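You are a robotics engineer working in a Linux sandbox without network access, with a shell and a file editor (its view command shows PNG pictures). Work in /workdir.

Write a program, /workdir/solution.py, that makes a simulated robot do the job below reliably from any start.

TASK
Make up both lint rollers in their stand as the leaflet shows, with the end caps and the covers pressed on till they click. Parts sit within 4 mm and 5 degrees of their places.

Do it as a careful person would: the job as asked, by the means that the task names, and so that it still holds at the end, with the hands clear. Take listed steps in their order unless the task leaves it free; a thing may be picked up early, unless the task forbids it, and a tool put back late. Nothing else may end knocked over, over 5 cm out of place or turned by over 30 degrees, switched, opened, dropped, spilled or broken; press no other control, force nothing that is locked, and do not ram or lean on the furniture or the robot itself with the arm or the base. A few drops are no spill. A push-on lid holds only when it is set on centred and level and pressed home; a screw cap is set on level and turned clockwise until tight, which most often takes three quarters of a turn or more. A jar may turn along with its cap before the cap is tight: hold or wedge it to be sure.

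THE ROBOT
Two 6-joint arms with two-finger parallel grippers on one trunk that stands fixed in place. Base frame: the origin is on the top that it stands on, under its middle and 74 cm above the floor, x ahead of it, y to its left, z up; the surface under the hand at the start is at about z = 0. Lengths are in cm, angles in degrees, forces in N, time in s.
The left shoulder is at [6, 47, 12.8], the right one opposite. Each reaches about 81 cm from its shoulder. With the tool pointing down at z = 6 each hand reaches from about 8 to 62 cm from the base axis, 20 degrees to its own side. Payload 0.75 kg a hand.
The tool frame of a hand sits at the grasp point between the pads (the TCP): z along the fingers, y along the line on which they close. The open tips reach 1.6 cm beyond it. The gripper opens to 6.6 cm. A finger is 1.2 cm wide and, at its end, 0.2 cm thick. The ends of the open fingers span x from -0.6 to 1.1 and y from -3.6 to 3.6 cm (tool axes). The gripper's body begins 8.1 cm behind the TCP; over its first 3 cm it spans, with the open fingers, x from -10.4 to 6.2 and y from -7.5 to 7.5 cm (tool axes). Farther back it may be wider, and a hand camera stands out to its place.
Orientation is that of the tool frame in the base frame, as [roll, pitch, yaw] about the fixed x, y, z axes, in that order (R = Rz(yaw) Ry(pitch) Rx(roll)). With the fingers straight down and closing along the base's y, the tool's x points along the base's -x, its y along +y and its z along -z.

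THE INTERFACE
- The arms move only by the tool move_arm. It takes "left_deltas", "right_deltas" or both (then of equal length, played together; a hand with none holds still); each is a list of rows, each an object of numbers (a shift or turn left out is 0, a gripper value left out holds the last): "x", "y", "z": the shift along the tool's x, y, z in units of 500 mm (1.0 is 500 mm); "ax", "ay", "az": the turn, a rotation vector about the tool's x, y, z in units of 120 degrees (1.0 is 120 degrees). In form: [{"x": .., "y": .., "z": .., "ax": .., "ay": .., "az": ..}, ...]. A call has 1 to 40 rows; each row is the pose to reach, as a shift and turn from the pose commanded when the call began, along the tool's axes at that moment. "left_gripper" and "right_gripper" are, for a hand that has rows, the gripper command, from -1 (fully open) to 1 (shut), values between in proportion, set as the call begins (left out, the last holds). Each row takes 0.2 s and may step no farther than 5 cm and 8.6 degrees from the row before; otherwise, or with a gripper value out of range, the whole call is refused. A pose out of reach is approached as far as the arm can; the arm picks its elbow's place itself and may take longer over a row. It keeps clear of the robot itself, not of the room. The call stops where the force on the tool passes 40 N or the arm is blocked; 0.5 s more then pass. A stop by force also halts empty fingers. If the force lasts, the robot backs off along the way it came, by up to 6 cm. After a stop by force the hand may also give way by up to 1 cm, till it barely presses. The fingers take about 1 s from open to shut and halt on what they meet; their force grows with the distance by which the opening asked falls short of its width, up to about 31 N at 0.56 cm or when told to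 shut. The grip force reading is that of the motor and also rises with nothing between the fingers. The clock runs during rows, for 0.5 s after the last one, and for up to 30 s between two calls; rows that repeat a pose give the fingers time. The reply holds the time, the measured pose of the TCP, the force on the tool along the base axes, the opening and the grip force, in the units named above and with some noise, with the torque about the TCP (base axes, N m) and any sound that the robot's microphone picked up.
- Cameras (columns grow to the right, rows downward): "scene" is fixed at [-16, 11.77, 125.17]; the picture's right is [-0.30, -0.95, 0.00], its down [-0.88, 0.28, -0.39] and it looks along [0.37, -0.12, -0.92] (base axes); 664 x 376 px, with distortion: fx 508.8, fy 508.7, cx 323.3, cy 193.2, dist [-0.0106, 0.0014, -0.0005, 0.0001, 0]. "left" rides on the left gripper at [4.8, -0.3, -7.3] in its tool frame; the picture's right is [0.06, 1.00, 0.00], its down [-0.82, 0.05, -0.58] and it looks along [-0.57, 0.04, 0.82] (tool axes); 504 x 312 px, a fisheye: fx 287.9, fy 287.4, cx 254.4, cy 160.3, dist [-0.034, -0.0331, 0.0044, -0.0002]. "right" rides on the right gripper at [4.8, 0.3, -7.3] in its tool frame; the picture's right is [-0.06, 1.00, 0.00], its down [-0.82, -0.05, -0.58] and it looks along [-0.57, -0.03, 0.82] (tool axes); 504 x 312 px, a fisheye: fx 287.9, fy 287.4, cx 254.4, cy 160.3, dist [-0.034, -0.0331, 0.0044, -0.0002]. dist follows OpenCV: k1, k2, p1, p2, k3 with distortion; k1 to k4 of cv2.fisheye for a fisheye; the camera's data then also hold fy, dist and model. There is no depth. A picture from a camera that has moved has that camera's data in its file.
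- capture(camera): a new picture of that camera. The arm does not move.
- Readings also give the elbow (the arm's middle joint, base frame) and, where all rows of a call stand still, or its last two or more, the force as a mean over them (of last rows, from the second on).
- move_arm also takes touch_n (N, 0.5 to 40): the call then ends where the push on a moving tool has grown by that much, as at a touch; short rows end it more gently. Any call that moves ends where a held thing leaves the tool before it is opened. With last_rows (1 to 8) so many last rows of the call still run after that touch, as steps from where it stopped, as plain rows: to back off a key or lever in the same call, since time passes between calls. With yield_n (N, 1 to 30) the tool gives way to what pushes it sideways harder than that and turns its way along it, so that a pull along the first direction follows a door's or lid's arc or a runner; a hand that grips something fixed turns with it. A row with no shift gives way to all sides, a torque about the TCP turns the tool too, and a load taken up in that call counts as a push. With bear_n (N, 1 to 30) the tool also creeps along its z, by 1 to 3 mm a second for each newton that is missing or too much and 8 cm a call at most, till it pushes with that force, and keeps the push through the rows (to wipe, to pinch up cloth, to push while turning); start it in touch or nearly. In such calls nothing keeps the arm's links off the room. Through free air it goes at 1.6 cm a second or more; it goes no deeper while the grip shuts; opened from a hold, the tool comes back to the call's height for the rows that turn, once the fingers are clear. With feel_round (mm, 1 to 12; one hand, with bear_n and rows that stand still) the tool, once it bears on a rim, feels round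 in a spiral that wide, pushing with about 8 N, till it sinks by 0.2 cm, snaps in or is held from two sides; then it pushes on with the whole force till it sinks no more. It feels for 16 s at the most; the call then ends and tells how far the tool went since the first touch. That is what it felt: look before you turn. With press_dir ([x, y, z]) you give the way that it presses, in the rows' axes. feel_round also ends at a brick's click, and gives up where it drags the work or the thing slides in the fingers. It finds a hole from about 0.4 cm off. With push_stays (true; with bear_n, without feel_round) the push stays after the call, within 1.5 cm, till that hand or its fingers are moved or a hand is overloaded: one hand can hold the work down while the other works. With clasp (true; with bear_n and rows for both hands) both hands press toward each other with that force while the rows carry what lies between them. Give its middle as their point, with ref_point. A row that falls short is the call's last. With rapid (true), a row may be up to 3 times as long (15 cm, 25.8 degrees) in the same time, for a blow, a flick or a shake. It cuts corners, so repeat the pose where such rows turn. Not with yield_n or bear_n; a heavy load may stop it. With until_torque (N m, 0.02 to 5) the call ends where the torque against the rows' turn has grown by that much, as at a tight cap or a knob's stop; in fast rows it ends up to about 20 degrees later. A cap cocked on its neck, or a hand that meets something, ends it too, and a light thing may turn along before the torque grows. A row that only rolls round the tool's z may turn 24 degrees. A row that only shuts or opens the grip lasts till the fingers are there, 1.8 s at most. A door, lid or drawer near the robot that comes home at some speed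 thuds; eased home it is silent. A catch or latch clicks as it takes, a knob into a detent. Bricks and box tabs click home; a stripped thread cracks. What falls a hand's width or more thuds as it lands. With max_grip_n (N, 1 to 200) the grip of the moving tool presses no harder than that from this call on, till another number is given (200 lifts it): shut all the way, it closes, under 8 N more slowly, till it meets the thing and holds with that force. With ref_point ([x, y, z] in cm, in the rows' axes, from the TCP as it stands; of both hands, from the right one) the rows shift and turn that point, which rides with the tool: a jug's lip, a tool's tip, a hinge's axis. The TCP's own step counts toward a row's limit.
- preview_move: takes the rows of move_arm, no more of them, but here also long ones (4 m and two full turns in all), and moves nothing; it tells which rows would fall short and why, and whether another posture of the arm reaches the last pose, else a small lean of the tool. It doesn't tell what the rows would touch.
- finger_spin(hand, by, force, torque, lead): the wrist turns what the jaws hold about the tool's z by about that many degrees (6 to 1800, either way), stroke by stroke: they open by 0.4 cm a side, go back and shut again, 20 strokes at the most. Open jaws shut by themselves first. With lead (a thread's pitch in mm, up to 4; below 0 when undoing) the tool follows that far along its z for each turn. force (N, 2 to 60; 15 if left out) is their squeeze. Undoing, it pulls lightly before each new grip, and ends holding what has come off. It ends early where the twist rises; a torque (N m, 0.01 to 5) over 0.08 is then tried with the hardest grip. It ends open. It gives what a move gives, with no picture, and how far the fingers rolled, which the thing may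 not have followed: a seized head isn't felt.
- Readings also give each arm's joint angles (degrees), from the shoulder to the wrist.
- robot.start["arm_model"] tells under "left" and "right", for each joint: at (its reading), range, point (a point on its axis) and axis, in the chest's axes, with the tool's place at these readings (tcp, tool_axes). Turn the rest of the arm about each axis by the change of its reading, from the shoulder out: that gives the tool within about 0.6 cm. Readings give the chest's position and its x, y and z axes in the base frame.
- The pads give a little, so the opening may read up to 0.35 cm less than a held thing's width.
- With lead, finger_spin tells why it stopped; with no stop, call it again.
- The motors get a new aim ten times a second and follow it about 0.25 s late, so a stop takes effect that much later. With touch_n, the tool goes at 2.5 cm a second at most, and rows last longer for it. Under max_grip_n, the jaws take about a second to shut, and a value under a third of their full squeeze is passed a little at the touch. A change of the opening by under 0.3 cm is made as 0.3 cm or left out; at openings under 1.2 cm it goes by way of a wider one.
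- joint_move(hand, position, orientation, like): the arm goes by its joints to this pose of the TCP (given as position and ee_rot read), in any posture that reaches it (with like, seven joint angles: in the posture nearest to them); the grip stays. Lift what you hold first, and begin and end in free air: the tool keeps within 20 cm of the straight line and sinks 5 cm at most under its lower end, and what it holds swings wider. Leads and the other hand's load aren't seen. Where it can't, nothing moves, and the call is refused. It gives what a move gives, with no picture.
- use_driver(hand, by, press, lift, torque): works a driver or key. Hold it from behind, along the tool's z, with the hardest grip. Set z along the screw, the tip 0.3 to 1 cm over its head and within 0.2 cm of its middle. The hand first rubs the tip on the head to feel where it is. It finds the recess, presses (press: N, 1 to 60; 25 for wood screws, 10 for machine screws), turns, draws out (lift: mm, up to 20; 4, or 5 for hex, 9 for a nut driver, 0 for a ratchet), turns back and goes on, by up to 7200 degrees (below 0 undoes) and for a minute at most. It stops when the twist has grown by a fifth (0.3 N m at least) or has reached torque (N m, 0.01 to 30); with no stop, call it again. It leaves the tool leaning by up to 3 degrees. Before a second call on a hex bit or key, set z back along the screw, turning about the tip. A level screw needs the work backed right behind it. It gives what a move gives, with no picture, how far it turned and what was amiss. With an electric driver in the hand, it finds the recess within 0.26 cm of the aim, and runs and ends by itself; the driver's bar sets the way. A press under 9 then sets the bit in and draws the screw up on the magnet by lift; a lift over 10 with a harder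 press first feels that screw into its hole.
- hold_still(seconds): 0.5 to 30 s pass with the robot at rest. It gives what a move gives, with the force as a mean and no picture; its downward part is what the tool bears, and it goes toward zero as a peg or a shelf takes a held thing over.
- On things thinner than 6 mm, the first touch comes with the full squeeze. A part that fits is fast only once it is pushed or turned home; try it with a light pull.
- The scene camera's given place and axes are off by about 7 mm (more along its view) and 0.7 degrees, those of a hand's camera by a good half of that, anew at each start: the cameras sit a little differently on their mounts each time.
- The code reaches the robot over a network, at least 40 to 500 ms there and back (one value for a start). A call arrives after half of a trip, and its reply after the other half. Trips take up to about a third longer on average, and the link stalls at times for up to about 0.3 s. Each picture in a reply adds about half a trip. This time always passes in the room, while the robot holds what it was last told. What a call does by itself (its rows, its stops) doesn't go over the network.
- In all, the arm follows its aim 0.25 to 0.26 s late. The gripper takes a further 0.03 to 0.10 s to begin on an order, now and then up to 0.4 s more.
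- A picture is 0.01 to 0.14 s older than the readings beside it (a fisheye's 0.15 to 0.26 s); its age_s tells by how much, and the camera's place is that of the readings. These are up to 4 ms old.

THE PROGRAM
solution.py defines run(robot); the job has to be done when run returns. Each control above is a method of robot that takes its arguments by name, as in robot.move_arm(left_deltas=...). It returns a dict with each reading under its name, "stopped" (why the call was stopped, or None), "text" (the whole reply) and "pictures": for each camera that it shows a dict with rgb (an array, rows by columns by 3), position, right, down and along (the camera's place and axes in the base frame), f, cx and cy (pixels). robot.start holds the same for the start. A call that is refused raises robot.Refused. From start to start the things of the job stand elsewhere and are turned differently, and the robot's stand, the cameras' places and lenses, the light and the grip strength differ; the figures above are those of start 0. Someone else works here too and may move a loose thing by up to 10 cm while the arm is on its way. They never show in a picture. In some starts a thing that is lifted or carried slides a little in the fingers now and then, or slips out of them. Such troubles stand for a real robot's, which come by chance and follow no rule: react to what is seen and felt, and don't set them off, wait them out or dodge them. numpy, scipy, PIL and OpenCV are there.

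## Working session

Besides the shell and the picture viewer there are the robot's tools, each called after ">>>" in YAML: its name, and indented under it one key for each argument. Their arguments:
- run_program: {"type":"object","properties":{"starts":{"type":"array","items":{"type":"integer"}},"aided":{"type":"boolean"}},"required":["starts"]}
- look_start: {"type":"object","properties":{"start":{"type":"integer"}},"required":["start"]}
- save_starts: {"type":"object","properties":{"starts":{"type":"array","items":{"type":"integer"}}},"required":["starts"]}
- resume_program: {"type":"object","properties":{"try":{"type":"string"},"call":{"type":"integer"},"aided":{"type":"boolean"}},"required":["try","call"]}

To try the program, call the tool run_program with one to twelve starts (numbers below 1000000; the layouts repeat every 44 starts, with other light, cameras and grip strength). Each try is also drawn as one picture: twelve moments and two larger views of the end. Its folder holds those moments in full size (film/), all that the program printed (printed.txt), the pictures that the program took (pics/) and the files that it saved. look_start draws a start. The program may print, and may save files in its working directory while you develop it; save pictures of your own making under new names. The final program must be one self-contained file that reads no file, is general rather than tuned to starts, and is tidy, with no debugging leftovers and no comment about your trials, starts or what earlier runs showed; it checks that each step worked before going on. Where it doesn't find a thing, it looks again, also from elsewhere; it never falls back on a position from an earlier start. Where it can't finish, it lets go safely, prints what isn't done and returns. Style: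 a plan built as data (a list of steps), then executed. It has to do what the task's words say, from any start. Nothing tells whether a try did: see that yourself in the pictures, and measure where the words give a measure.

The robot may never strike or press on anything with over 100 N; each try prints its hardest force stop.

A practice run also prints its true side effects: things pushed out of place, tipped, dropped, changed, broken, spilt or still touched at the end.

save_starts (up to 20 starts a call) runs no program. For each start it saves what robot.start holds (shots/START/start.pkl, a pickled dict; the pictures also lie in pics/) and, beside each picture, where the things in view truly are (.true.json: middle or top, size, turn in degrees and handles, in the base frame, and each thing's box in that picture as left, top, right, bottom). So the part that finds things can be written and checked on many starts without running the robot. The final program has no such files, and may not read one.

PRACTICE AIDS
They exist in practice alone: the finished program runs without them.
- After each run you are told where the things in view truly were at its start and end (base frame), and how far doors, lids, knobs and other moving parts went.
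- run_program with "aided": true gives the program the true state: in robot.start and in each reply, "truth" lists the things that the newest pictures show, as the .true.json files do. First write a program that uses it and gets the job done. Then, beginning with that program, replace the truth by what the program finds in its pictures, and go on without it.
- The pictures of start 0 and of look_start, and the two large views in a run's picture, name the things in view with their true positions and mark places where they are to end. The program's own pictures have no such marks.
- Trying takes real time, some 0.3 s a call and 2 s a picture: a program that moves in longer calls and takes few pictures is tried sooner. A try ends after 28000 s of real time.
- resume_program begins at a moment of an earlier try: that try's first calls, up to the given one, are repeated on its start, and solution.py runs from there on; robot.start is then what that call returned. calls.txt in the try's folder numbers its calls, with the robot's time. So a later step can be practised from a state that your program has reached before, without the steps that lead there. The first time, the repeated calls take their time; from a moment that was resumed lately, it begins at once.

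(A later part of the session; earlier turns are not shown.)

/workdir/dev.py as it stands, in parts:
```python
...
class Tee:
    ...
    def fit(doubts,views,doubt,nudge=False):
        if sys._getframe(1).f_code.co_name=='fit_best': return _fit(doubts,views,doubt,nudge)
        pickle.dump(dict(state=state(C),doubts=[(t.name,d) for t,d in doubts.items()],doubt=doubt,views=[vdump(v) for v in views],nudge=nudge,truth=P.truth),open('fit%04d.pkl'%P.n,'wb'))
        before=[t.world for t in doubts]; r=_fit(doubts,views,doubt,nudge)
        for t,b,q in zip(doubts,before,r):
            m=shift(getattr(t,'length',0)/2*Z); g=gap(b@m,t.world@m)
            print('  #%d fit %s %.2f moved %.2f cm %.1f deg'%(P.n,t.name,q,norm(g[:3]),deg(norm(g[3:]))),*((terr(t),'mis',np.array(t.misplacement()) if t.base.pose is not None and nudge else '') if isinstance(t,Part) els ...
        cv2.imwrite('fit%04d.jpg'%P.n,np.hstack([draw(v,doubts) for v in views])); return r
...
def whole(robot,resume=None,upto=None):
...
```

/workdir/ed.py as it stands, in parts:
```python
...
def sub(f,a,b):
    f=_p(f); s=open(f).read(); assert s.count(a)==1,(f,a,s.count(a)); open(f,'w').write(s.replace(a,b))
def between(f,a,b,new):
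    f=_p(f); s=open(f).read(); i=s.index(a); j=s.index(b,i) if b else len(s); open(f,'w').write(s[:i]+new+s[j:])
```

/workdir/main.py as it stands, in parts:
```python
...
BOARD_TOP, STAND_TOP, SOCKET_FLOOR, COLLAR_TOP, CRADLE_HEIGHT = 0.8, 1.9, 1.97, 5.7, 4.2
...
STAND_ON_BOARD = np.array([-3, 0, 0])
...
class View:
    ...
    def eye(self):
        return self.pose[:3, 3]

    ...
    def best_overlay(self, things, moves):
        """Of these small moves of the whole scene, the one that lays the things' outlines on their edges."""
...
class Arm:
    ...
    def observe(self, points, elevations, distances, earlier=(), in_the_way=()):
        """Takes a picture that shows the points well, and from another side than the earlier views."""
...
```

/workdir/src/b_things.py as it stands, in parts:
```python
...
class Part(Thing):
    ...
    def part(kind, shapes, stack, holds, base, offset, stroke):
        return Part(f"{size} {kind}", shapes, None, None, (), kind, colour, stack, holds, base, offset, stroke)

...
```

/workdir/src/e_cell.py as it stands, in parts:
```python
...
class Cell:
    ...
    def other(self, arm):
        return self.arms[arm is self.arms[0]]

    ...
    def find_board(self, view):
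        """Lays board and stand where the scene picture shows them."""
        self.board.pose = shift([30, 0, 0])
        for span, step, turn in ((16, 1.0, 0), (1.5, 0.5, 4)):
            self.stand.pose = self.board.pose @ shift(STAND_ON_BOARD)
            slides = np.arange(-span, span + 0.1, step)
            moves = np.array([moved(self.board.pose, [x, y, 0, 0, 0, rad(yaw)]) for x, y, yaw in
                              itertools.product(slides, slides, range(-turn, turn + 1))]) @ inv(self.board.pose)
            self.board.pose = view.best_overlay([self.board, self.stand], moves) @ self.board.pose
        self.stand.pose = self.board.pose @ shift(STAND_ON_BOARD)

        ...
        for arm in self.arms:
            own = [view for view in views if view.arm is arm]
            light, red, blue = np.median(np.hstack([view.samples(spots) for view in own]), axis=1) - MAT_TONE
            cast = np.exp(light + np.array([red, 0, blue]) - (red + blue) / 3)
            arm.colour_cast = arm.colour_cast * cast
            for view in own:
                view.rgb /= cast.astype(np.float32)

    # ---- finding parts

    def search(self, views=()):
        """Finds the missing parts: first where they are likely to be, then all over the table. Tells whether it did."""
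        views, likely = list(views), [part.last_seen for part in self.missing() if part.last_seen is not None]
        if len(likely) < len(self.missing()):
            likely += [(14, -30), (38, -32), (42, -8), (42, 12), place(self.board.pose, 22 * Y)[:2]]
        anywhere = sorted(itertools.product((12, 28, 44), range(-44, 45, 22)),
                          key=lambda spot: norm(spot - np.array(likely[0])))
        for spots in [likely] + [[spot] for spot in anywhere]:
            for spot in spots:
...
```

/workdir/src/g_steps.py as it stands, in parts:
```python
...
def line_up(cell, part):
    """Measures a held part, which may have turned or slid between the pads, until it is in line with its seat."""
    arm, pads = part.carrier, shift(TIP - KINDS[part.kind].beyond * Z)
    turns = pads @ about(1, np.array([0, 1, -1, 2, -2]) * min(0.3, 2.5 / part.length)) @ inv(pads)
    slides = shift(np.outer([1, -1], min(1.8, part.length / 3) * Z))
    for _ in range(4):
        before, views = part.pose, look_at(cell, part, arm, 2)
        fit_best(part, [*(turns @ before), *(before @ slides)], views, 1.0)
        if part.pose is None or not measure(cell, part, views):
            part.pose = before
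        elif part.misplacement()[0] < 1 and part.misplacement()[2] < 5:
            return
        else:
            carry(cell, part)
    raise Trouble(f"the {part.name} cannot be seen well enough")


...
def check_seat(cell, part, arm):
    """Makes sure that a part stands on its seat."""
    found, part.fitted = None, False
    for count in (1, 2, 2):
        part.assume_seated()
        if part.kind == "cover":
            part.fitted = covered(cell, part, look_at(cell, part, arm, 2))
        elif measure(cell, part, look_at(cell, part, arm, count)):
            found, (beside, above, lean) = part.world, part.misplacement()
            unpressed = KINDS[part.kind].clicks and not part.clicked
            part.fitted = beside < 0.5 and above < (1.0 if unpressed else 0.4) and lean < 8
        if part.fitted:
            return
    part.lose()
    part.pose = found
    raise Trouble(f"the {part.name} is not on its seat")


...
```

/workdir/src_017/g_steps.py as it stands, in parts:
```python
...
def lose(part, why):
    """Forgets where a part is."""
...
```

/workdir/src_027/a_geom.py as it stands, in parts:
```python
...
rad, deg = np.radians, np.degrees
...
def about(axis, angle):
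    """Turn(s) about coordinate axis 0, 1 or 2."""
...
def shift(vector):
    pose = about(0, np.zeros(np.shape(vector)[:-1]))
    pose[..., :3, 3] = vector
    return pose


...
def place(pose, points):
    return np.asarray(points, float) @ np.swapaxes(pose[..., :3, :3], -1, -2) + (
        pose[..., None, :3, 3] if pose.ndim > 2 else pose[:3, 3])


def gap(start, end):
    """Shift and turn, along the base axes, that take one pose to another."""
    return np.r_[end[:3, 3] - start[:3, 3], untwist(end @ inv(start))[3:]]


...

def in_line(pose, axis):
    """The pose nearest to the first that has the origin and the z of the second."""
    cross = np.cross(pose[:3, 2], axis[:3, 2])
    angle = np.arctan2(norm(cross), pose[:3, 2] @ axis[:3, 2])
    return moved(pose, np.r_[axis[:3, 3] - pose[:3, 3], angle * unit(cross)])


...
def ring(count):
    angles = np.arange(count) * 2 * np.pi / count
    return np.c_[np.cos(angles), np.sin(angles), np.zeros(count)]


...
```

```bash
cd /workdir && python3 - <<'E'
from ed import *
sub('a_geom.py','''def in_line(pose, axis):''','''def level_moves(pose, span, step, yaws):
    """The moves that slide a pose over a level square grid, and turn it there by each of these angles."""
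    slides = np.arange(-span, span + 0.1, step)
    grid = shift(list(itertools.product(slides, slides, [0])))
    return (pose @ grid[:, None] @ about(2, rad(yaws)) @ inv(pose)).reshape(-1, 4, 4)


def in_line(pose, axis):''')
between('e_cell.py','        for span, step, turn in ((16','        self.stand.pose = self.board.pose @ shift(STAND_ON_BOARD)\n\n    def register','''        for span, step, yaws in ((16, 1.0, [0]), (1.5, 0.5, range(-4, 5))):
            self.stand.pose = self.board.pose @ shift(STAND_ON_BOARD)
            moves = level_moves(self.board.pose, span, step, yaws)
            self.board.pose = view.best_overlay([self.board, self.stand], moves) @ self.board.pose
''')
sub('e_cell.py','''    # ---- finding parts

''','''    # ---- finding things

    def find_stand(self, arm):
        """Looks whether the stand has been moved, and notes its new place if it clearly has."""
        views, fits, self.stand.pose = [], [], self.stand_home
        for _ in range(3):
            views.append(arm.observe(place(self.stand.pose, 11 * ring(9) + STAND_TOP * Z), (45, 75), (36, 44), views))
        moves = level_moves(self.stand.pose, 10, 0.8, range(-25, 26, 5))
        for move in [np.eye(4)] + [view.best_overlay([self.stand], moves) for view in views]:
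            self.stand.pose = move @ self.stand_home
            merit = fit({self.stand: (np.eye(4), [0.5, 0.5, 0.05, 0, 0, 0.05])}, views, 0.8)[0]
            fits.append((merit, self.stand.pose))
        merit, pose = max(fits, key=lambda result: result[0])
        if merit > 0.5 and norm(gap(self.stand_home, pose) * [1, 1, 0, 0, 0, 5]) > 0.5:
            self.stand_home = pose
        self.stand.pose = self.stand_home

''')
sub('g_steps.py','''            part.pose = before
        elif''','''            part.pose = before
            cell.find_stand(cell.other(arm))
        elif''')
sub('g_steps.py','''        if part.fitted:
            return
    part.lose()''','''        if part.fitted:
            return
        cell.find_stand(cell.other(arm))
    part.lose()''')
E
sh build.sh; cat > solution.py <<'E'
import sys; sys.path.insert(0,'/workdir')
import dev
def run(robot): dev.whole(robot,resume=('033_start145',624),upto=7)
E
```

```text
(no output)
```

>>> resume_program:
  try: "033_start145"
  call: 624
  aided: true

```text
start 145: the program ran to its end; ended at 1344 s after 240 calls; force stops 0; side effects: none; picture: runs/036_start145/film.png
truly, at the start (base frame, cm): large roller handle middle [32.3, 35.9, 4.2], turned -90.0 degrees; large sticky roll middle [29.7, -18.1, 5.8], turned -168.0 degrees; small roller handle middle [31.3, 25.9, 4.2], turned -90.0 degrees; small sticky roll middle [17.7, -20.4, 4.8], turned 83.0 degrees; large end cap middle [39.5, 6.7, 1.6], turned -17.0 degrees; large roller cover middle [42.4, -4.3, 3.4], turned 72.0 degrees; small end cap middle [45.7, 21.4, 1.6], turned 57.0 degrees; small roller cover middle [40.4, -26.1, 2.9], turned -80.0 degrees
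truly, at the end (base frame, cm): large roller handle middle [32.4, 12.8, 12.3], turned -107.0 degrees; large sticky roll middle [32.4, 12.8, 16.6], turned -156.0 degrees; small roller handle middle [30.9, 3.3, 11.3], turned 51.0 degrees; small sticky roll middle [10.4, 10.4, 1.6], turned 111.0 degrees; large end cap middle [32.4, 12.8, 22.5], turned -57.0 degrees; large roller cover middle [27.2, -17.3, 3.4], turned 156.0 degrees; small end cap middle [45.7, 21.4, 1.6], turned 57.0 degrees; small roller cover middle [40.0, -26.2, 2.9], turned -164.0 degrees; lint roller stand middle [31.0, 8.2, 3.3], turned -99.0 degrees; lint roller board middle [32.5, 9.0, 2.2], turned -90.0 degrees; lint roller leaflet middle [62.0, 9.0, 13.3], turned -90.0 degrees
Could not set the large cap in its place: there was no room to grip the large cap.
Could not set the large cap in its place: the large cap is not where it was.
LEFT t=1344 [] RETRIES [('set the large cap in its place', 3)]
```

```bash
cd /workdir && grep -E "==|grasp|^     |Could|fit stand|fit large (roll|handle)|snap" runs/036_start145/log.txt | cut -c1-170 | head -40
```

```text
== #624 t=0 begin set the large cap in its place
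     large cover [38.58 -2.43  3.41] axis [-0.42 -0.91  0.  ] true [38.6, -2.5, 3.4] tilt 90 (#641) err [ 1.1  -0.89  0.02]
  no grasp large cap 0.5 s
  grasp right h 9.2 pitch 30 cam over tool z [ 0.14  0.48 -0.86] open 6.6 1.1 s
Could not set the large cap in its place: there was no room to grip the large cap.
== #674 t=1037 begin set the large cap in its place
     large cap [39.59  6.78  1.61] axis [-0.09  0.02  1.  ] true [39.5, 6.7, 1.6] tilt 0 (#705) err [ 1.33 -0.9   0.02]
     large cover [ 27.2  -17.2    3.31] axis [-0.4  -0.92 -0.02] true [27.2, -17.3, 3.4] tilt 90 (#705) err [ 0.94 -0.72 -0.08]
  grasp left h 2.0 pitch 75 cam over tool z [-0.14 -0.13 -0.98] open 5.6 0.9 s
Could not set the large cap in its place: the large cap is not where it was.
== #716 t=1102 begin set the large cap in its place
     large cap [44.5   8.46  1.68] axis [-0.04  0.1   0.99] true [44.4, 8.4, 1.6] tilt 0 (#728) err [ 1.36 -0.97  0.09]
  grasp left h 2.2 pitch 85 cam under tool z [ 0.08 -0.17 -0.98] open 5.6 0.8 s
  #759 fit large handle 0.05 moved 0.85 cm 2.2 deg true [32.4, 12.9, 12.3] tilt 0 (#759) err [-0.04 -0.02 -0.39] mis [ 0.4  -0.36  2.23]
  #759 fit large roll 0.27 moved 1.05 cm 2.2 deg true [32.4, 12.8, 16.6] tilt 0 (#759) err [ 0.15  0.01 -0.44] mis [ 0.04 -0.05  0.  ]
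  #777 fit large handle 0.03 moved 0.42 cm 2.1 deg true [32.4, 12.9, 12.3] tilt 0 (#777) err [-0.52  0.4  -0.09] mis [ 0.03 -0.05  2.13]
  #777 fit large roll 0.07 moved 0.56 cm 2.1 deg true [32.4, 12.8, 16.6] tilt 0 (#777) err [-0.41  0.6  -0.09] mis [0.01 0.   0.  ]
  #791 fit stand 0.81 moved 1.52 cm 9.8 deg
  #791 fit stand 0.81 moved 0.37 cm 0.1 deg
  #791 fit stand 0.81 moved 0.37 cm 0.1 deg
  #791 fit stand 0.81 moved 0.37 cm 5.1 deg
  #805 fit large handle 0.57 moved 0.12 cm 0.2 deg true [32.4, 12.9, 12.3] tilt 0 (#805) err [-0.76  0.17 -0.12] mis [ 0.1  -0.09  0.24]
  #805 fit large roll 0.80 moved 0.08 cm 0.2 deg true [32.4, 12.8, 16.6] tilt 0 (#805) err [-0.78  0.22 -0.11] mis [0.05 0.01 0.  ]
  #822 fit large handle 0.50 moved 0.15 cm 0.3 deg true [32.4, 12.9, 12.3] tilt 0 (#822) err [-0.76  0.16 -0.16] mis [ 0.12 -0.13  0.29]
  #822 fit large roll 0.81 moved 0.08 cm 0.3 deg true [32.4, 12.8, 16.6] tilt 0 (#822) err [-0.78  0.19 -0.1 ] mis [0.06 0.06 0.  ]
  #838 fit large handle 0.44 moved 0.05 cm 0.1 deg true [32.4, 12.9, 12.3] tilt 0 (#838) err [-0.79  0.12 -0.07] mis [ 0.04 -0.04  0.12]
  #838 fit large roll 0.66 moved 0.05 cm 0.1 deg true [32.4, 12.8, 16.6] tilt 0 (#838) err [-0.78  0.19 -0.08] mis [ 0.04 -0.01  0.  ]
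== #838 t=1312 begin press the large cap on till it clicks
  #851 move_arm TEXT ['heard: snap']
  #860 fit large handle 0.44 moved 0.10 cm 0.2 deg true [32.4, 12.8, 12.3] tilt 0 (#860) err [-0.75  0.22 -0.11] mis [ 0.03 -0.08  0.16]
  #860 fit large roll 0.71 moved 0.10 cm 0.2 deg true [32.4, 12.8, 16.6] tilt 0 (#860) err [-0.76  0.18 -0.12] mis [ 0.04 -0.01  0.  ]
== #860 t=1344 end
```

```bash
cd /workdir && ls && cat build.sh && wc -l src/*.py main.py && cat my/sol_dev.py && cat dev.py
```

```text
__pycache__
build.sh
cal2.pkl
cal2.py
cam0.py
col.py
design.py
dev.py
dev_survey.py
ed.py
fake.py
fr.py
fr2.py
g.npy
kin.py
main.py
mont.py
mv.py
my
off1.py
off2.py
off3.py
off4.py
ov.py
pics
prof.py
prof2.py
refit.py
rep.py
runs
shots
solution.py
src
src_017
src_021
src_027
start0
t1.py
t10.py
t11.py
t12.py
t13.py
t14.py
t15.py
t16.py
t17.py
t18.py
t19.py
t2.py
t20.py
t21.py
t22.py
t23.py
t24.py
t25.py
t26.py
t27.py
t28.py
t29.py
t3.py
t30.py
t31.py
t32.py
t4.py
t5.py
t6.py
t7.py
t8.py
t9.py
tools_truth.py
cd /workdir; cat src/*.py > main.py
   204 src/a_geom.py
   253 src/b_things.py
   308 src/c_view.py
   295 src/d_arm.py
   209 src/e_cell.py
   103 src/f_grasp.py
   265 src/g_steps.py
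    67 src/h_plan.py
  1704 main.py
  3408 total
import sys; sys.path.insert(0,'/workdir')
import dev
def run(robot): dev.whole(robot)
"""dev harness: logging, checkpoints"""
import sys,pickle,warnings,time,glob,os; sys.path.insert(0,'/workdir'); warnings.simplefilter('ignore')
import main as M
from main import *
np.set_printoptions(precision=2,suppress=True,linewidth=200)
NAMES={'handle':'roller handle','roll':'sticky roll','cap':'end cap','cover':'roller cover'}
class Proxy:
    def __init__(s,r): s.r=r; s.start=r.start; s.Refused=r.Refused; s.n=0; s.truth={}; s.t=0; s.note(r.start)
    def note(s,rep):
        for t in rep.get('truth') or []: s.truth[t['name']]=dict(t,n=s.n)
        s.t=rep.get('t',s.t); s.last=rep
    def __getattr__(s,k):
        def f(**a):
            s.n+=1
            try: rep=getattr(s.r,k)(**a)
            except s.Refused as e: print('  #%d refused'%s.n,k,str(e)[:150],a.get('hand'),np.array(a.get('like',0)),'from',[deg(x.joints) for x in C.arms]); s.n-=1; raise
            s.note(rep)
            extra=[l for l in rep['text'].splitlines() if k!='capture' and not l.startswith(('t:','left_','right_','chest','left joints','right joints','stops so far'))]
            if extra: print('  #%d'%s.n,k,'TEXT',extra)
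            return rep
        return f
P=None; C=None; VERBOSE=1; QUIET=0
class Tee:
    def __init__(s): s.f=open("log.txt","w"); s.o=sys.stdout
    def write(s,t):
        s.f.write(t); s.f.flush(); s.b=getattr(s,"b","")+t
        while "\n" in s.b:
            l,s.b=s.b.split("\n",1)
            if l.startswith(("LEFT","Could","Not done")) and not (QUIET and "left the fingers" in l): s.o.write(l[:260]+"\n")
    def flush(s): s.o.flush()
def tname(p): return p.name.split()[0]+' '+NAMES[p.kind]
def terr(p):
    t=P.truth.get(tname(p)); s=P.truth.get('lint roller stand')
    if not t or not s or p.pose is None: return ''
    rel=place(inv(C.stand.pose),p.middle)+np.array(s['centre'])*[1,1,0]
    return 'true %s tilt %s (#%d) err %s'%(t['centre'],t.get('tilt'),t['n'],rel-t['centre'])
def draw(v,things,k=2):
    im=cv2.resize(np.clip(v.rgb*1.3,0,255).astype(np.uint8)[...,::-1],None,fx=k,fy=k,interpolation=cv2.INTER_CUBIC)
    def dot(u,col): cv2.circle(im,(int((u[0]+.5)*k),int((u[1]+.5)*k)),1,col,-1)
    for t in things:
        for s in t.shapes:
            for u in v.project(place(t.pose_in(v),v.outline(t,s)[0])): dot(u,(0,255,255))
        for m in v.match(t,3):
            for u,e in zip(v.project(place(t.pose_in(v),m.points)),m.errors()): dot(u,(0,255,0) if abs(e)<1.2 else (0,0,255))
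    return im
def state(c):
    return dict(arms=[{k:getattr(a,k) for k in('errors','colour_cast','aim','drag','mount','joints','reading','opening')} for a in c.arms],board=c.board.pose,stand=c.stand.pose,home=c.stand_home,cradles=c.cradles,
        parts=[dict({k:getattr(p,k) for k in('pose','fitted','clicked','upright','last_seen','taken_from')},carrier=p.carrier and getattr(p.carrier,'side','base')) for p in c.parts],n=P.n if P else 0,random=c.random.bit_generator.state)
def restore(c,s):
    for a,d in zip(c.arms,s['arms']): a.__dict__.update(d)
    c.board.pose,c.stand.pose,c.cradles=s['board'],s['stand'],s['cradles']; c.random.bit_generator.state=s['random']; c.stand_home=s.get('home',s['stand'])
    for i,(p,d) in enumerate(zip(c.parts,s['parts'])):
        if isinstance(d,tuple): d=dict(pose=d[0],carrier=d[1],fitted=d[2],last_seen=d[3],clicked=s['clicked'][i]); old=True
        else: old=False
        p.__dict__.update(d); p.carrier={None:None,'left':c.arms[0],'right':c.arms[1],'base':p.base}[p.carrier]
        if old and p.fitted: p.hand_to(p.base)
def vdump(v): return dict(side=v.arm.side,pic=v.picture,states=list(v.states.values()))
def vload(c,d):
    keep=[(a.joints,a.reading,a.opening) for a in c.arms]
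    for a,s in zip(c.arms,d['states']): a.joints,a.reading,a.opening=s
    v=View(d['pic'],[a for a in c.arms if a.side==d['side']][0])
    for a,s in zip(c.arms,keep): a.joints,a.reading,a.opening=s
    return v
def checkpoint(tag=''):
    pickle.dump(state(C),open('ck%04d.pkl'%P.n,'wb')); print('== #%d t=%.0f'%(P.n,P.t),tag,flush=True)
_vi=View.__init__
def vi(s,picture,arm=None): _vi(s,picture,arm); s.picture=picture
View.__init__=vi
def hook():
    _fit=M.fit; _slide=Arm.slide; _id=Cell.identify; _cg=M.choose_grasp
    def fit(doubts,views,doubt,nudge=False):
        if sys._getframe(1).f_code.co_name=='fit_best': return _fit(doubts,views,doubt,nudge)
        pickle.dump(dict(state=state(C),doubts=[(t.name,d) for t,d in doubts.items()],doubt=doubt,views=[vdump(v) for v in views],nudge=nudge,truth=P.truth),open('fit%04d.pkl'%P.n,'wb'))
        before=[t.world for t in doubts]; r=_fit(doubts,views,doubt,nudge)
        for t,b,q in zip(doubts,before,r):
            m=shift(getattr(t,'length',0)/2*Z); g=gap(b@m,t.world@m)
            print('  #%d fit %s %.2f moved %.2f cm %.1f deg'%(P.n,t.name,q,norm(g[:3]),deg(norm(g[3:]))),*((terr(t),'mis',np.array(t.misplacement()) if t.base.pose is not None and nudge else '') if isinstance(t,Part) else ()))
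        cv2.imwrite('fit%04d.jpg'%P.n,np.hstack([draw(v,doubts) for v in views])); return r
    _fb=M.fit_best
    def fit_best(part,guesses,views,*a):
        b=part.pose; _fb(part,guesses,views,*a)
        if b is not None and part.pose is not None:
            pads=shift(TIP-KINDS[part.kind].beyond*Z); g=untwist(inv(pads)@part.pose@inv(b)@pads); print('  #%d inhand %s shift'%(P.n,part.name),g[:3],'turn',deg(g[3:]))
    M.fit_best=fit_best
    _cv=M.covered
    def covered(c,cover,views):
        r=_cv(c,cover,views); roll=[p for p in c.parts if (p.kind,p.colour)==('roll',cover.colour)][0]
        t=likeness('clear '+cover.colour,np.hstack([v.samples(place(roll.world,np.outer(np.linspace(.2,.7,8),roll.length*Z))) for v in views[:-1]]))
        print('  #%d covered'%P.n,r,'tint %.2f of %d'%((t>.2).mean(),len(t)),'top off',place(inv(c.stand.pose@shift(cover.base.offset))@cover.world,cover.length*Z)[:2],terr(cover)); return r
    M.covered=covered
    def slide(s,goal,*a,**k):
        g0=gap(s.tool,goal); _slide(s,goal,*a,**k); g=gap(s.tool,goal)
        if VERBOSE: print('  #%d slide'%P.n,sys._getframe(1).f_code.co_name,g0[:3],'left',g[:3],'%.1f deg'%deg(norm(g[3:])),'F',s.force,'w',s.opening)
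    def identify(s,views,low,high):
        miss=s.missing(); t=time.time(); pickle.dump(dict(state=state(C),views=[vdump(v) for v in views],low=low,high=high,truth=P.truth),open('id%04d.pkl'%P.n,'wb')); _id(s,views,low,high)
        print('  #%d identify %d views %.0f s'%(P.n,len(views),time.time()-t))
        for p in miss:
            if p.pose is None: print('    ',p.name,'MISSING')
            else: print('    ',p.name,p.middle,'axis',p.pose[:3,2],terr(p))
    def cg(c,p):
        t=time.time(); r=_cg(c,p)
        if r is None: print('  no grasp',p.name,'%.1f s'%(time.time()-t)); return r
        a,h=r.arm,r.hold; print('  grasp',a.side,'h %.1f pitch %.0f'%(h[2,3],-deg(np.arcsin(h[2,2]))),'cam','under' if h[2,0]<0 else 'over','tool z',(p.world@h)[:3,2],'open',r.opening,'%.1f s'%(time.time()-t)); return r
    M.fit=fit; Arm.slide=slide; Cell.identify=identify; M.choose_grasp=cg
def begin(robot,resume=None):
    global P,C
    P=Proxy(robot); hook(); sys.stdout=Tee()
    if resume:
        d,n=resume; d=glob.glob('/workdir/runs/'+d)[0]; P.start=pickle.load(open(d+'/start.pkl','rb')); P.note(P.start); C=Cell(P); restore(C,pickle.load(open(d+'/ck%04d.pkl'%n,'rb'))); P.n=n
    else: C=Cell(P)
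    pickle.dump(P.start,open('start.pkl','wb'))
    return C,{p.name:p for p in C.parts}
def whole(robot,resume=None,upto=None):
    c,N=begin(robot,resume); plan=M.make_plan(c)[:upto]
    if resume: plan[0].finished=True
    for st in plan:
        def act(cell,part,f=st.action,st=st):
            checkpoint('begin '+st.text); f(cell,part)
        st.action=act
    try: M.execute(c,plan)
    finally: checkpoint('end'); print('LEFT t=%.0f'%P.t,[s.text for s in plan if not s.done],'RETRIES',[(s.text,s.attempts) for s in plan if s.attempts>1])
def with_drops(robot,kinds=('handle','roll','cap','cover'),early=0.5):
    rng=np.random.default_rng(int(abs(sum(robot.start['left_position'])*1e3+sum(robot.start['right_ft_force'])*1e5))); done=set(); _swing=Arm.swing
    def swing(s,joints):
        p=s.load
        if p and p.name not in done and p.kind in kinds:
            done.add(p.name); share=0 if rng.random()<early else rng.uniform(.1,.35)
            if share: _swing(s,s.joints+share*(joints-s.joints))
            print('  DROP',p.name,'share %.2f'%share,'at',p.middle,'tilt %.0f'%deg(np.arccos(p.world[2,2])))
            s.grip(FULL_OPENING); s.grip(0,10)
        _swing(s,joints)
    Arm.swing=swing
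```

```bash
cd /workdir && cat src/a_geom.py src/b_things.py
```

```text
"""Makes up two lint rollers in their stand: handles, sticky rolls, end caps, covers.

Both arms are first calibrated against the work mat and the stand. Then one hand takes
each part while the camera of the other measures it against the place where it belongs.
Lengths are in cm; poses are 4 x 4 matrices in the base frame.
"""
import contextlib
import itertools
import warnings
from dataclasses import dataclass

import cv2
import numpy as np
from numpy.linalg import inv, norm
from scipy.optimize import least_squares
from scipy.spatial import ConvexHull
from scipy.spatial.transform import Rotation

X, Y, Z = np.eye(3)
rad, deg = np.radians, np.degrees


class Trouble(Exception):
    """A step did not go as it should."""


class Stopped(Trouble):
    """The robot ended a move early."""


# ---------------------------------------------------------------- geometry

def about(axis, angle):
    """Turn(s) about coordinate axis 0, 1 or 2."""
    i, j = (axis + 1) % 3, (axis + 2) % 3
    pose = np.zeros(np.shape(angle) + (4, 4))
    pose[..., axis, axis] = pose[..., 3, 3] = 1
    pose[..., i, i] = pose[..., j, j] = np.cos(angle)
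    pose[..., j, i], pose[..., i, j] = np.sin(angle), -np.sin(angle)
    return pose


def shift(vector):
    pose = about(0, np.zeros(np.shape(vector)[:-1]))
    pose[..., :3, 3] = vector
    return pose


def twist(six):
    """Pose from a shift and a rotation vector."""
    pose = shift(six[:3])
    pose[:3, :3] = cv2.Rodrigues(np.array(six[3:], float))[0]
    return pose


def untwist(pose):
    return np.r_[pose[:3, 3], Rotation.from_matrix(pose[:3, :3]).as_rotvec()]


def place(pose, points):
    return np.asarray(points, float) @ np.swapaxes(pose[..., :3, :3], -1, -2) + (
        pose[..., None, :3, 3] if pose.ndim > 2 else pose[:3, 3])


def gap(start, end):
    """Shift and turn, along the base axes, that take one pose to another."""
    return np.r_[end[:3, 3] - start[:3, 3], untwist(end @ inv(start))[3:]]


def moved(pose, six):
    """A pose shifted, and turned about its own origin, along the base axes."""
    return shift(pose[:3, 3]) @ twist(six) @ shift(-pose[:3, 3]) @ pose


def level_moves(pose, span, step, yaws):
    """The moves that slide a pose over a level square grid, and turn it there by each of these angles."""
    slides = np.arange(-span, span + 0.1, step)
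    grid = shift(list(itertools.product(slides, slides, [0])))
    return (pose @ grid[:, None] @ about(2, rad(yaws)) @ inv(pose)).reshape(-1, 4, 4)


def in_line(pose, axis):
    """The pose nearest to the first that has the origin and the z of the second."""
    cross = np.cross(pose[:3, 2], axis[:3, 2])
    angle = np.arctan2(norm(cross), pose[:3, 2] @ axis[:3, 2])
    return moved(pose, np.r_[axis[:3, 3] - pose[:3, 3], angle * unit(cross)])


def aimed(azimuth, pitch, roll=0):
    """Tool axes pointing to an azimuth, so far below level; at roll 0 the camera is underneath."""
    return about(2, rad(azimuth)) @ about(1, rad(90 + np.asarray(pitch))) @ about(2, rad(roll))


def unit(vectors):
    return vectors / (norm(vectors, axis=-1, keepdims=True) + 1e-12)


def ring(count):
    angles = np.arange(count) * 2 * np.pi / count
    return np.c_[np.cos(angles), np.sin(angles), np.zeros(count)]


def ramp(value, low, high):
    return np.clip((value - low) / (high - low), 0, 1)


# ---------------------------------------------------------------- the robot's build

SHOULDERS = {"left": (6, 47, 12.8), "right": (6, -47, 12.8)}
UPPER_ARM, FOREARM, HAND = np.array([5.955, 0, 30]), 30, 19.98
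JOINT_RANGE = rad([[-160, -95, 25, -165, -98, -165], [160, 64, 165, 165, 112, 165]])
JOINT_LEVERS = np.array([50, 50, 45, 14, 24, 12])
JOINT_SLACK = rad([0.1, 0.9, 0.35, 0.12, 0.12, 0.1])  # how far friction lets a joint trail its aim
JOINT_STIFFNESS = 100 * np.array([150, 220, 330, 80, 150, 80])  # N cm a radian
FULL_OPENING = 6.6
# A finger in sections: z, least and most x, inner and outer y beyond half the opening.
FINGER = np.array([[1.6, -0.35, 0.8, 0, 0.25], [-4, -2.6, 2.6, 0.5, 2.6],
                   [-5.5, -3.1, 3.2, 0.65, 2.8], [-8.1, -2.3, 2.3, 0.7, 2.8]])
# Balls (x, y, z, radius) that hold the rest of the hand, the forearm and the upper arm.
HAND_BALLS = np.array([[x, y, -9.4, 1.8] for x in (-1.1, 1.1) for y in np.linspace(-6.5, 6.5, 6)]
                      + [[5.3, 0, -8.3, 1.3], [3.3, 0, -9.2, 1], [-9, 0, -12, 3.2], [-5, 0, -13, 2.2],
                         [0, 0, -12.5, 3.5], [0, 0, -16, 3.8], [0, 0, -20, 3.8]])
FOREARM_BALLS = np.array([[0, 0, z, 3.6] for z in np.linspace(0, 26, 7)])
UPPER_BALLS = np.array([[0, 0, z, 4.5] for z in np.linspace(9, 30, 4)])


def links(joints):
    """Poses of upper arm, forearm and tool, from the shoulder."""
    q = np.moveaxis(joints, -1, 0)
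    upper = about(2, q[0]) @ about(1, q[1])
    fore = upper @ shift(UPPER_ARM) @ about(1, q[2])
    wrist = fore @ shift(FOREARM * Z) @ about(2, q[3]) @ about(1, q[4]) @ about(2, q[5])
    return upper, fore, wrist @ shift(HAND * Z)


def postures(tool):
    """Joint angles for tool pose(s), for both bends of the wrist; NaN out of reach."""
    x, y, z = np.moveaxis(tool[..., :3, 3] - HAND * tool[..., :3, 2], -1, 0)
    upper, crank = norm(UPPER_ARM), np.arctan2(UPPER_ARM[0], UPPER_ARM[2])
    cosine = (x * x + y * y + z * z - upper ** 2 - FOREARM ** 2) / (2 * upper * FOREARM)
    bend = np.arccos(np.where(abs(cosine) < 1, cosine, np.nan))
    waist, elbow = np.arctan2(y, x), bend + crank
    shoulder = (np.arctan2(np.hypot(x, y), z) - crank
                - np.arctan2(FOREARM * np.sin(bend), upper + FOREARM * cosine))
    m = about(1, -shoulder - elbow) @ about(2, -waist) @ tool
    return np.array([np.stack([waist, shoulder, elbow, np.arctan2(s * m[..., 1, 2], s * m[..., 0, 2]),
                               s * np.arccos(np.clip(m[..., 2, 2], -1, 1)),
                               np.arctan2(s * m[..., 2, 1], -s * m[..., 2, 0])], -1) for s in (1, -1)])


def joint_distance(a, b):
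    """Roughly how far the hand sweeps between postures."""
    return norm((a - b) * JOINT_LEVERS, axis=-1)


def jacobian(joints):
    """For each joint, how the tool shifts and turns with it."""
    return np.array([gap(links(joints)[2], links(joints + 1e-4 * step)[2]) / 1e-4 for step in np.eye(6)])


def finger_corners(opening, side):
    return np.array([[x, side * (opening / 2 + y), row[0]]
                     for row in FINGER for x in row[1:3] for y in row[3:]])


def finger_balls(opening):
    """Balls along both edges of both fingers, from the tips back."""
    balls = []
    for z in (1.4, 0.7, -0.1, -1.1, -2.4, -4, -5.5, -7.2):
        x0, x1, y0, y1 = (np.interp(-z, -FINGER[:, 0], column) for column in FINGER.T[1:])
        radius = (y1 - y0) / 2 + 0.05
        balls += [[x, side * (opening + y0 + y1) / 2, z, radius]
                  for x in (x0 + 0.8 * radius, x1 - 0.8 * radius) for side in (1, -1)]
    return np.array(balls)


def placed_balls(pose, balls):
    centres = place(pose, balls[:, :3])
    return np.concatenate([centres, np.broadcast_to(balls[:, 3:], centres.shape[:-1] + (1,))], -1)


def ball_gaps(balls, others):
    """For each ball, its distance from the nearest of the others."""
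    apart = norm(balls[..., :, None, :3] - others[..., None, :, :3], axis=-1)
    return (apart - others[..., None, :, 3]).min(-1) - balls[..., 3]


@dataclass
class Block:
    """A box, or a cylinder along its z, that the arms keep off."""
    pose: np.ndarray
    half: tuple
    round: bool = False

    def distance(self, points):
        x, y, z = np.moveaxis(abs(place(inv(self.pose), points)), -1, 0)
        a, b, c = self.half
        beyond = np.array([np.hypot(x, y) - a, z - c] if self.round else [x - a, y - b, z - c])
        return norm(np.maximum(beyond, 0), axis=0) + np.minimum(beyond.max(0), 0)


def clearances(balls, blocks):
    """The free space between each block and each ball."""
    return np.array([block.distance(balls[..., :3]) for block in blocks]) - balls[..., 3]


# ---------------------------------------------------------------- the things

class Lathe:
    """A turned shape: (radius, height) pairs from the bottom up. With a bore, only its near side shows."""

    def __init__(self, colour, profile, bore=0.0, at=(0, 0, 0), opaque=True):
        self.colour, self.bore, self.at, self.opaque = colour, bore, np.array(at, float), opaque
        self.profile = np.array(profile, float)
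        cones = np.c_[self.profile[:-1], self.profile[1:]]
        self.cones = cones[cones[:, 3] > cones[:, 1]]
        corners = profile + ([(bore, profile[0][1]), (bore, profile[-1][1])] if bore else [])
        self.circles = np.vstack([ring(int(22 * r) + 8) * r + h * Z for r, h in corners])

    def crossed(self, eye, points):
        """Whether the line from the eye to each point passes through the shape."""
        eye, rays = eye - self.at, points - eye
        r0, h0, r1, h1 = self.cones.T
        rise = rays[:, 2:] + 1e-9
        ends = np.array([(h0 - eye[2]) / rise, (h1 - eye[2]) / rise])
        first, last = np.maximum(ends.min(0), 0), np.minimum(ends.max(0), 1)
        slope = (r1 - r0) / (h1 - h0)
        radius, growth = r0 + slope * (eye[2] - h0), slope * rise
        square, mixed = (rays[:, :2] ** 2).sum(1)[:, None], (rays[:, :2] @ eye[:2])[:, None]
        t = np.array([first, last, np.clip((radius * growth - mixed) / (square - growth ** 2), first, last)])
        off_axis = np.sqrt(abs(eye[:2] @ eye[:2] + 2 * mixed * t + square * t * t))
        return ((last > first) & (off_axis < radius + growth * t).any(0) & (off_axis > self.bore).any(0)).any(1)

    def outline(self, eye):
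        """Points of the silhouette, and the outward direction at each, square to the line of sight."""
        local = eye - self.at
        points, tangents = [self.circles], [np.cross(Z, self.circles)]
        for r0, h0, r1, h1 in self.cones:
            cosine = (r0 + (r1 - r0) / (h1 - h0) * (local[2] - h0)) / norm(local[:2])
            if abs(cosine) < 1 and h1 - h0 > 0.25:
                for angle in np.arctan2(local[1], local[0]) + np.array([1, -1]) * np.arccos(cosine):
                    a, b = place(about(2, angle), [[r0, 0, h0], [r1, 0, h1]])
                    points.append(np.linspace(a, b, int((h1 - h0) / 0.3) + 3)[1:-1])
                    tangents.append(np.tile(b - a, (len(points[-1]), 1)))
        points = np.vstack(points) + self.at
        across = unit(np.cross(points - eye, np.vstack(tangents)))
        behind, ahead = (self.crossed(eye, eye + 9 * (points + step * across - eye)) for step in (-0.012, 0.012))
        edge = behind != ahead
        sight = unit(eye - points)
        if np.ptp(self.profile[:, 1]) < 0.1:
            edge &= abs(sight[:, 2]) > 0.3
        if self.bore:
            edge &= ((points[:, :2] * sight[:, :2]).sum(1) > -0.1 * self.bore) & (abs(sight[:, 2]) < 0.86)
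        return points[edge], (across * np.where(behind, 1, -1)[:, None])[edge]

    def probes(self):
        """Points in the shape, and points just outside it."""
        low, high = self.profile[[0, -1], 1]
        heights = np.linspace(low, high, int((high - low) / 1.3) + 3)[1:-1]
        radii = np.interp(heights, self.profile[:, 1], self.profile[:, 0])[:, None, None]
        lifts, spokes = heights[:, None, None] * Z, ring(12 if self.bore else 6)
        inside = np.maximum(0.65 * radii, self.bore) * spokes + lifts
        outside = np.vstack([*((radii + 1.1) * spokes + lifts), 0.5 * spokes + (low - 1.2) * Z,
                             0.5 * spokes + (high + 1.2) * Z])
        return inside.reshape(-1, 3), outside


class Plate:
    """The rim of a level rectangle with round corners."""

    opaque = False

    def __init__(self, colour, half_x, half_y, height, corner, spacing):
        self.colour = colour
        points, normals = [], []
        for quarter in range(4):
            a, b = np.array([half_x, half_y])[::(-1) ** quarter] - corner
            side = np.arange(-b + spacing / 2, b, spacing)
            arc = place(about(2, rad(np.arange(9, 90, 18))), [X])[:, 0][:5 * (corner > 0)]
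            turn = about(2, quarter * np.pi / 2)
            points.append(place(turn, np.vstack([(a + corner) * X + side[:, None] * Y, [a, b, 0] + corner * arc])))
            normals.append(place(turn, np.vstack([np.tile(X, (len(side), 1)), arc])))
        self.points, self.normals = np.vstack(points) + height * Z, np.vstack(normals)

    def outline(self, eye):
        across = unit(np.cross(self.points - eye, np.cross(Z, self.normals)))
        return self.points, across * np.sign((across * self.normals).sum(1))[:, None]


@dataclass(eq=False)
class Thing:
    """Something that can be seen. If an arm or another thing carries it, its pose is relative to that."""
    name: str
    shapes: list
    pose: np.ndarray = None
    carrier: object = None
    screens: tuple = ()  # shapes that only count for what they hide

    def pose_in(self, view):
        return self.carrier.pose_in(view) @ self.pose if self.carrier else self.pose

    @property
    def world(self):
        return self.carrier.world @ self.pose if self.carrier else self.pose


BOARD_TOP, STAND_TOP, SOCKET_FLOOR, COLLAR_TOP, CRADLE_HEIGHT = 0.8, 1.9, 1.97, 5.7, 4.2
BOARD_HALF = np.array([16, 36])
MAT_TONE = np.array([4.35, -0.03, 0.05])
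STAND_ON_BOARD = np.array([-3, 0, 0])
SOCKETS = {"blue": np.array([0.6, 4.8, 0]), "pink": np.array([0.6, -4.83, 0])}


def make_scenery():
    radii = {"blue": 2.07, "pink": 1.83}
    collars = [Lathe(colour, [(radius, 5.03), (radius, 5.6), (radius - 0.1, COLLAR_TOP)], at=SOCKETS[colour])
               for colour, radius in radii.items()]
    sockets = [Lathe("white", [(radius - 0.2, 0), (radius - 0.2, 5.03)], at=SOCKETS[colour])
               for colour, radius in radii.items()]
    return (Thing("board", [Plate("mat", 15.37, 35.32, BOARD_TOP, 0, 1.0)]),
            Thing("stand", [Plate("white", 5, 10, STAND_TOP, 2.82, 0.6)] + collars, screens=sockets))


@dataclass
class Kind:
    """How a kind of part is handled."""
    squeeze: float  # N
    pitches: tuple  # of the fingers below level, once the part is upright
    beyond: float  # how far the fingertips pass its axis, if there is room
    short: float  # how far short of its seat it may stop before it is let go
    clicks: bool


KINDS = {"handle": Kind(20, (0, 15, 30), 1.5, 0.45, False),
         "roll": Kind(10, (0, 15, 30, 45, 60), 1.0, 0.45, False),
         "cap": Kind(15, (45, 55, 65, 75, 85), 0.2, 0.45, True),
         "cover": Kind(10, (0, 15, 30, 45), 1.5, 0.85, True)}


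@dataclass(eq=False)
class Part(Thing):
    """A part of a roller. Its z points up once it is in place, with the origin at its lower end."""
    kind: str = ""
    colour: str = ""
    stack: list = None  # cylinders (radius, from, to) that hold it
    holds: tuple = ()  # heights at which it may be gripped
    base: Thing = None  # what it goes on
    offset: np.ndarray = None  # where it sits on that
    stroke: float = 0  # how far it slides to get there
    last_seen: np.ndarray = None
    fitted: bool = False
    clicked: bool = False
    upright: bool = False
    taken_from: tuple = None  # the posture over where it lay, and the tool pose there

    def __post_init__(self):
        self.radius = max(radius for radius, _, _ in self.stack)
        self.width = 2 * self.stack[-1][0]
        self.length = self.stack[-1][2]

    @property
    def seat(self):
        return self.base.world @ shift(self.offset)

    @property
    def middle(self):
        return place(self.world, self.length / 2 * Z)

    @property
    def lying(self):
        return abs(self.world[2, 2]) < 0.7

    @property
    def may_roll(self):
        return self.lying and self.kind != "handle"

    def hand_to(self, carrier):
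        self.pose, self.carrier = inv(carrier.world) @ self.world if carrier else self.world, carrier

    def lose(self):
        """Forgets where it is, so that it will be looked for."""
        self.last_seen = self.middle[:2]
        self.pose = self.carrier = None
        self.fitted = False

    def assume_seated(self):
        self.pose, self.carrier = shift(self.offset), self.base

    # ---- how it may be off: a frame on it, and the sizes of its shifts and turns along that frame's axes

    def free(self, doubt):
        lean = min(0.15, 1.5 / self.length)
        return shift(self.length / 2 * Z), doubt * np.array([1, 1, 1, lean, lean, 0])

    def resting(self, doubt):
        turn = 0.15 * norm(self.pose[:2, 2])
        return inv(self.pose) @ shift(self.middle), np.array([doubt, doubt, 0.06, 0.01, 0.01, doubt * turn])

    def seated(self):
        if self.kind == "handle":
            return np.eye(4), np.array([0.12, 0.12, 0.12, 0.02, 0.02, 0])
        return np.eye(4), np.array([0.04, 0.04, 0.04, 0, 0, 0])

    def misplacement(self):
        """How far it is beside and above its seat, and by how many degrees it leans."""
        local = inv(self.seat) @ self.world
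        return norm(local[:2, 3]), local[2, 3], deg(np.arccos(min(local[2, 2], 1)))

    def blocks(self):
        return [Block(self.world @ shift(Z * (low + high) / 2), (radius, radius, (high - low) / 2), True)
                for radius, low, high in self.stack]

    def balls(self):
        balls = []
        for radius, low, high in self.stack:
            inset = min(0.7 * radius, (high - low) / 2)
            balls += [[0, 0, h, radius] for h in np.linspace(low + inset, high - inset, int((high - low) / radius) + 1)]
        return np.array(balls)

    def rests(self):
        """The poses in which it may rest, with its middle over the origin."""
        standing, lying = [shift(0 * Z)], [(self.radius, 90)]
        if self.kind == "cover":
            standing.append(shift(self.length * Z) @ about(0, np.pi))
        elif self.kind == "handle":
            standing, lying = [], [(CRADLE_HEIGHT - BOARD_TOP, 90), (self.radius - 0.2, 97), (self.radius + 0.2, 80)]
        yaws = rad(np.arange(0, 180 if self.kind in ("roll", "cap") else 360, 30 if self.kind == "cap" else 10))
        return standing + [shift(height * Z) @ about(2, yaw) @ about(1, rad(tilt)) @ shift(-self.length / 2 * Z)
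                           for height, tilt in lying for yaw in yaws]


FLANGE_TOP, BOSS_TOP, STUD_HEIGHT, CAP_HEIGHT = 8.97, 9.6, 0.8, 1.6


def make_roller(stand, size, colour, grip, spindle, flange, length):
    """The four parts of one roller, from the radii of its handle and the length of its roll."""
    def part(kind, shapes, stack, holds, base, offset, stroke):
        return Part(f"{size} {kind}", shapes, None, None, (), kind, colour, stack, holds, base, offset, stroke)

    top, roll, cap = BOSS_TOP + length + 0.2, flange - 0.55, flange - 0.85
    profile = [(grip - 0.4, 0), (grip - 0.12, 0.2), (grip, 0.6), (grip, 4), (grip - 0.11, 5.3), (grip - 0.11, 7.2),
               (grip, 7.95), (grip + 0.33, 8.55), (flange, 8.55), (flange, FLANGE_TOP), (flange - 0.4, FLANGE_TOP),
               (flange - 0.4, 9.45), (flange - 0.55, BOSS_TOP), (spindle, BOSS_TOP), (spindle, top - 0.2),
               (spindle - 0.15, top), (0.55, top), (0.55, top + STUD_HEIGHT - 0.1), (0.45, top + STUD_HEIGHT)]
    handle = part("handle", [Lathe(colour, profile)],
                  [(grip, 0, 8.2), (flange, 8.2, BOSS_TOP), (spindle, BOSS_TOP, top + STUD_HEIGHT)],
                  (12.5, 13.5, 11.3, 15.5), stand, SOCKETS[colour] + SOCKET_FLOOR * Z, COLLAR_TOP - SOCKET_FLOOR)
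    core = [Lathe("core", [(spindle + 0.25, h), (spindle + 0.25, h + 0.02)], opaque=False) for h in (-0.02, length)]
    rim = Lathe(colour, [(flange, 0), (flange, 0.9)], bore=flange - 0.15)
    tube = Lathe(f"clear {colour}", [(flange - 0.15, 0.9), (flange - 0.15, length + 3)], opaque=False)
    return [handle,
            part("roll", [Lathe("paper", [(roll, 0), (roll, length)])] + core, [(roll, 0, length)],
                 (length / 2, length - 2.5), handle, BOSS_TOP * Z, top + STUD_HEIGHT - BOSS_TOP),
            part("cap", [Lathe(colour, [(cap, 0), (cap, CAP_HEIGHT - 0.2), (cap - 0.2, CAP_HEIGHT)])],
                 [(cap, 0, CAP_HEIGHT)], (0.75,), handle, top * Z, STUD_HEIGHT),
            part("cover", [rim, tube], [(flange, 0, 0.9), (flange - 0.15, 0.9, length + 3)],
                 (length / 2 + 0.5, length - 1), handle, FLANGE_TOP * Z, top + CAP_HEIGHT - FLANGE_TOP)]
```

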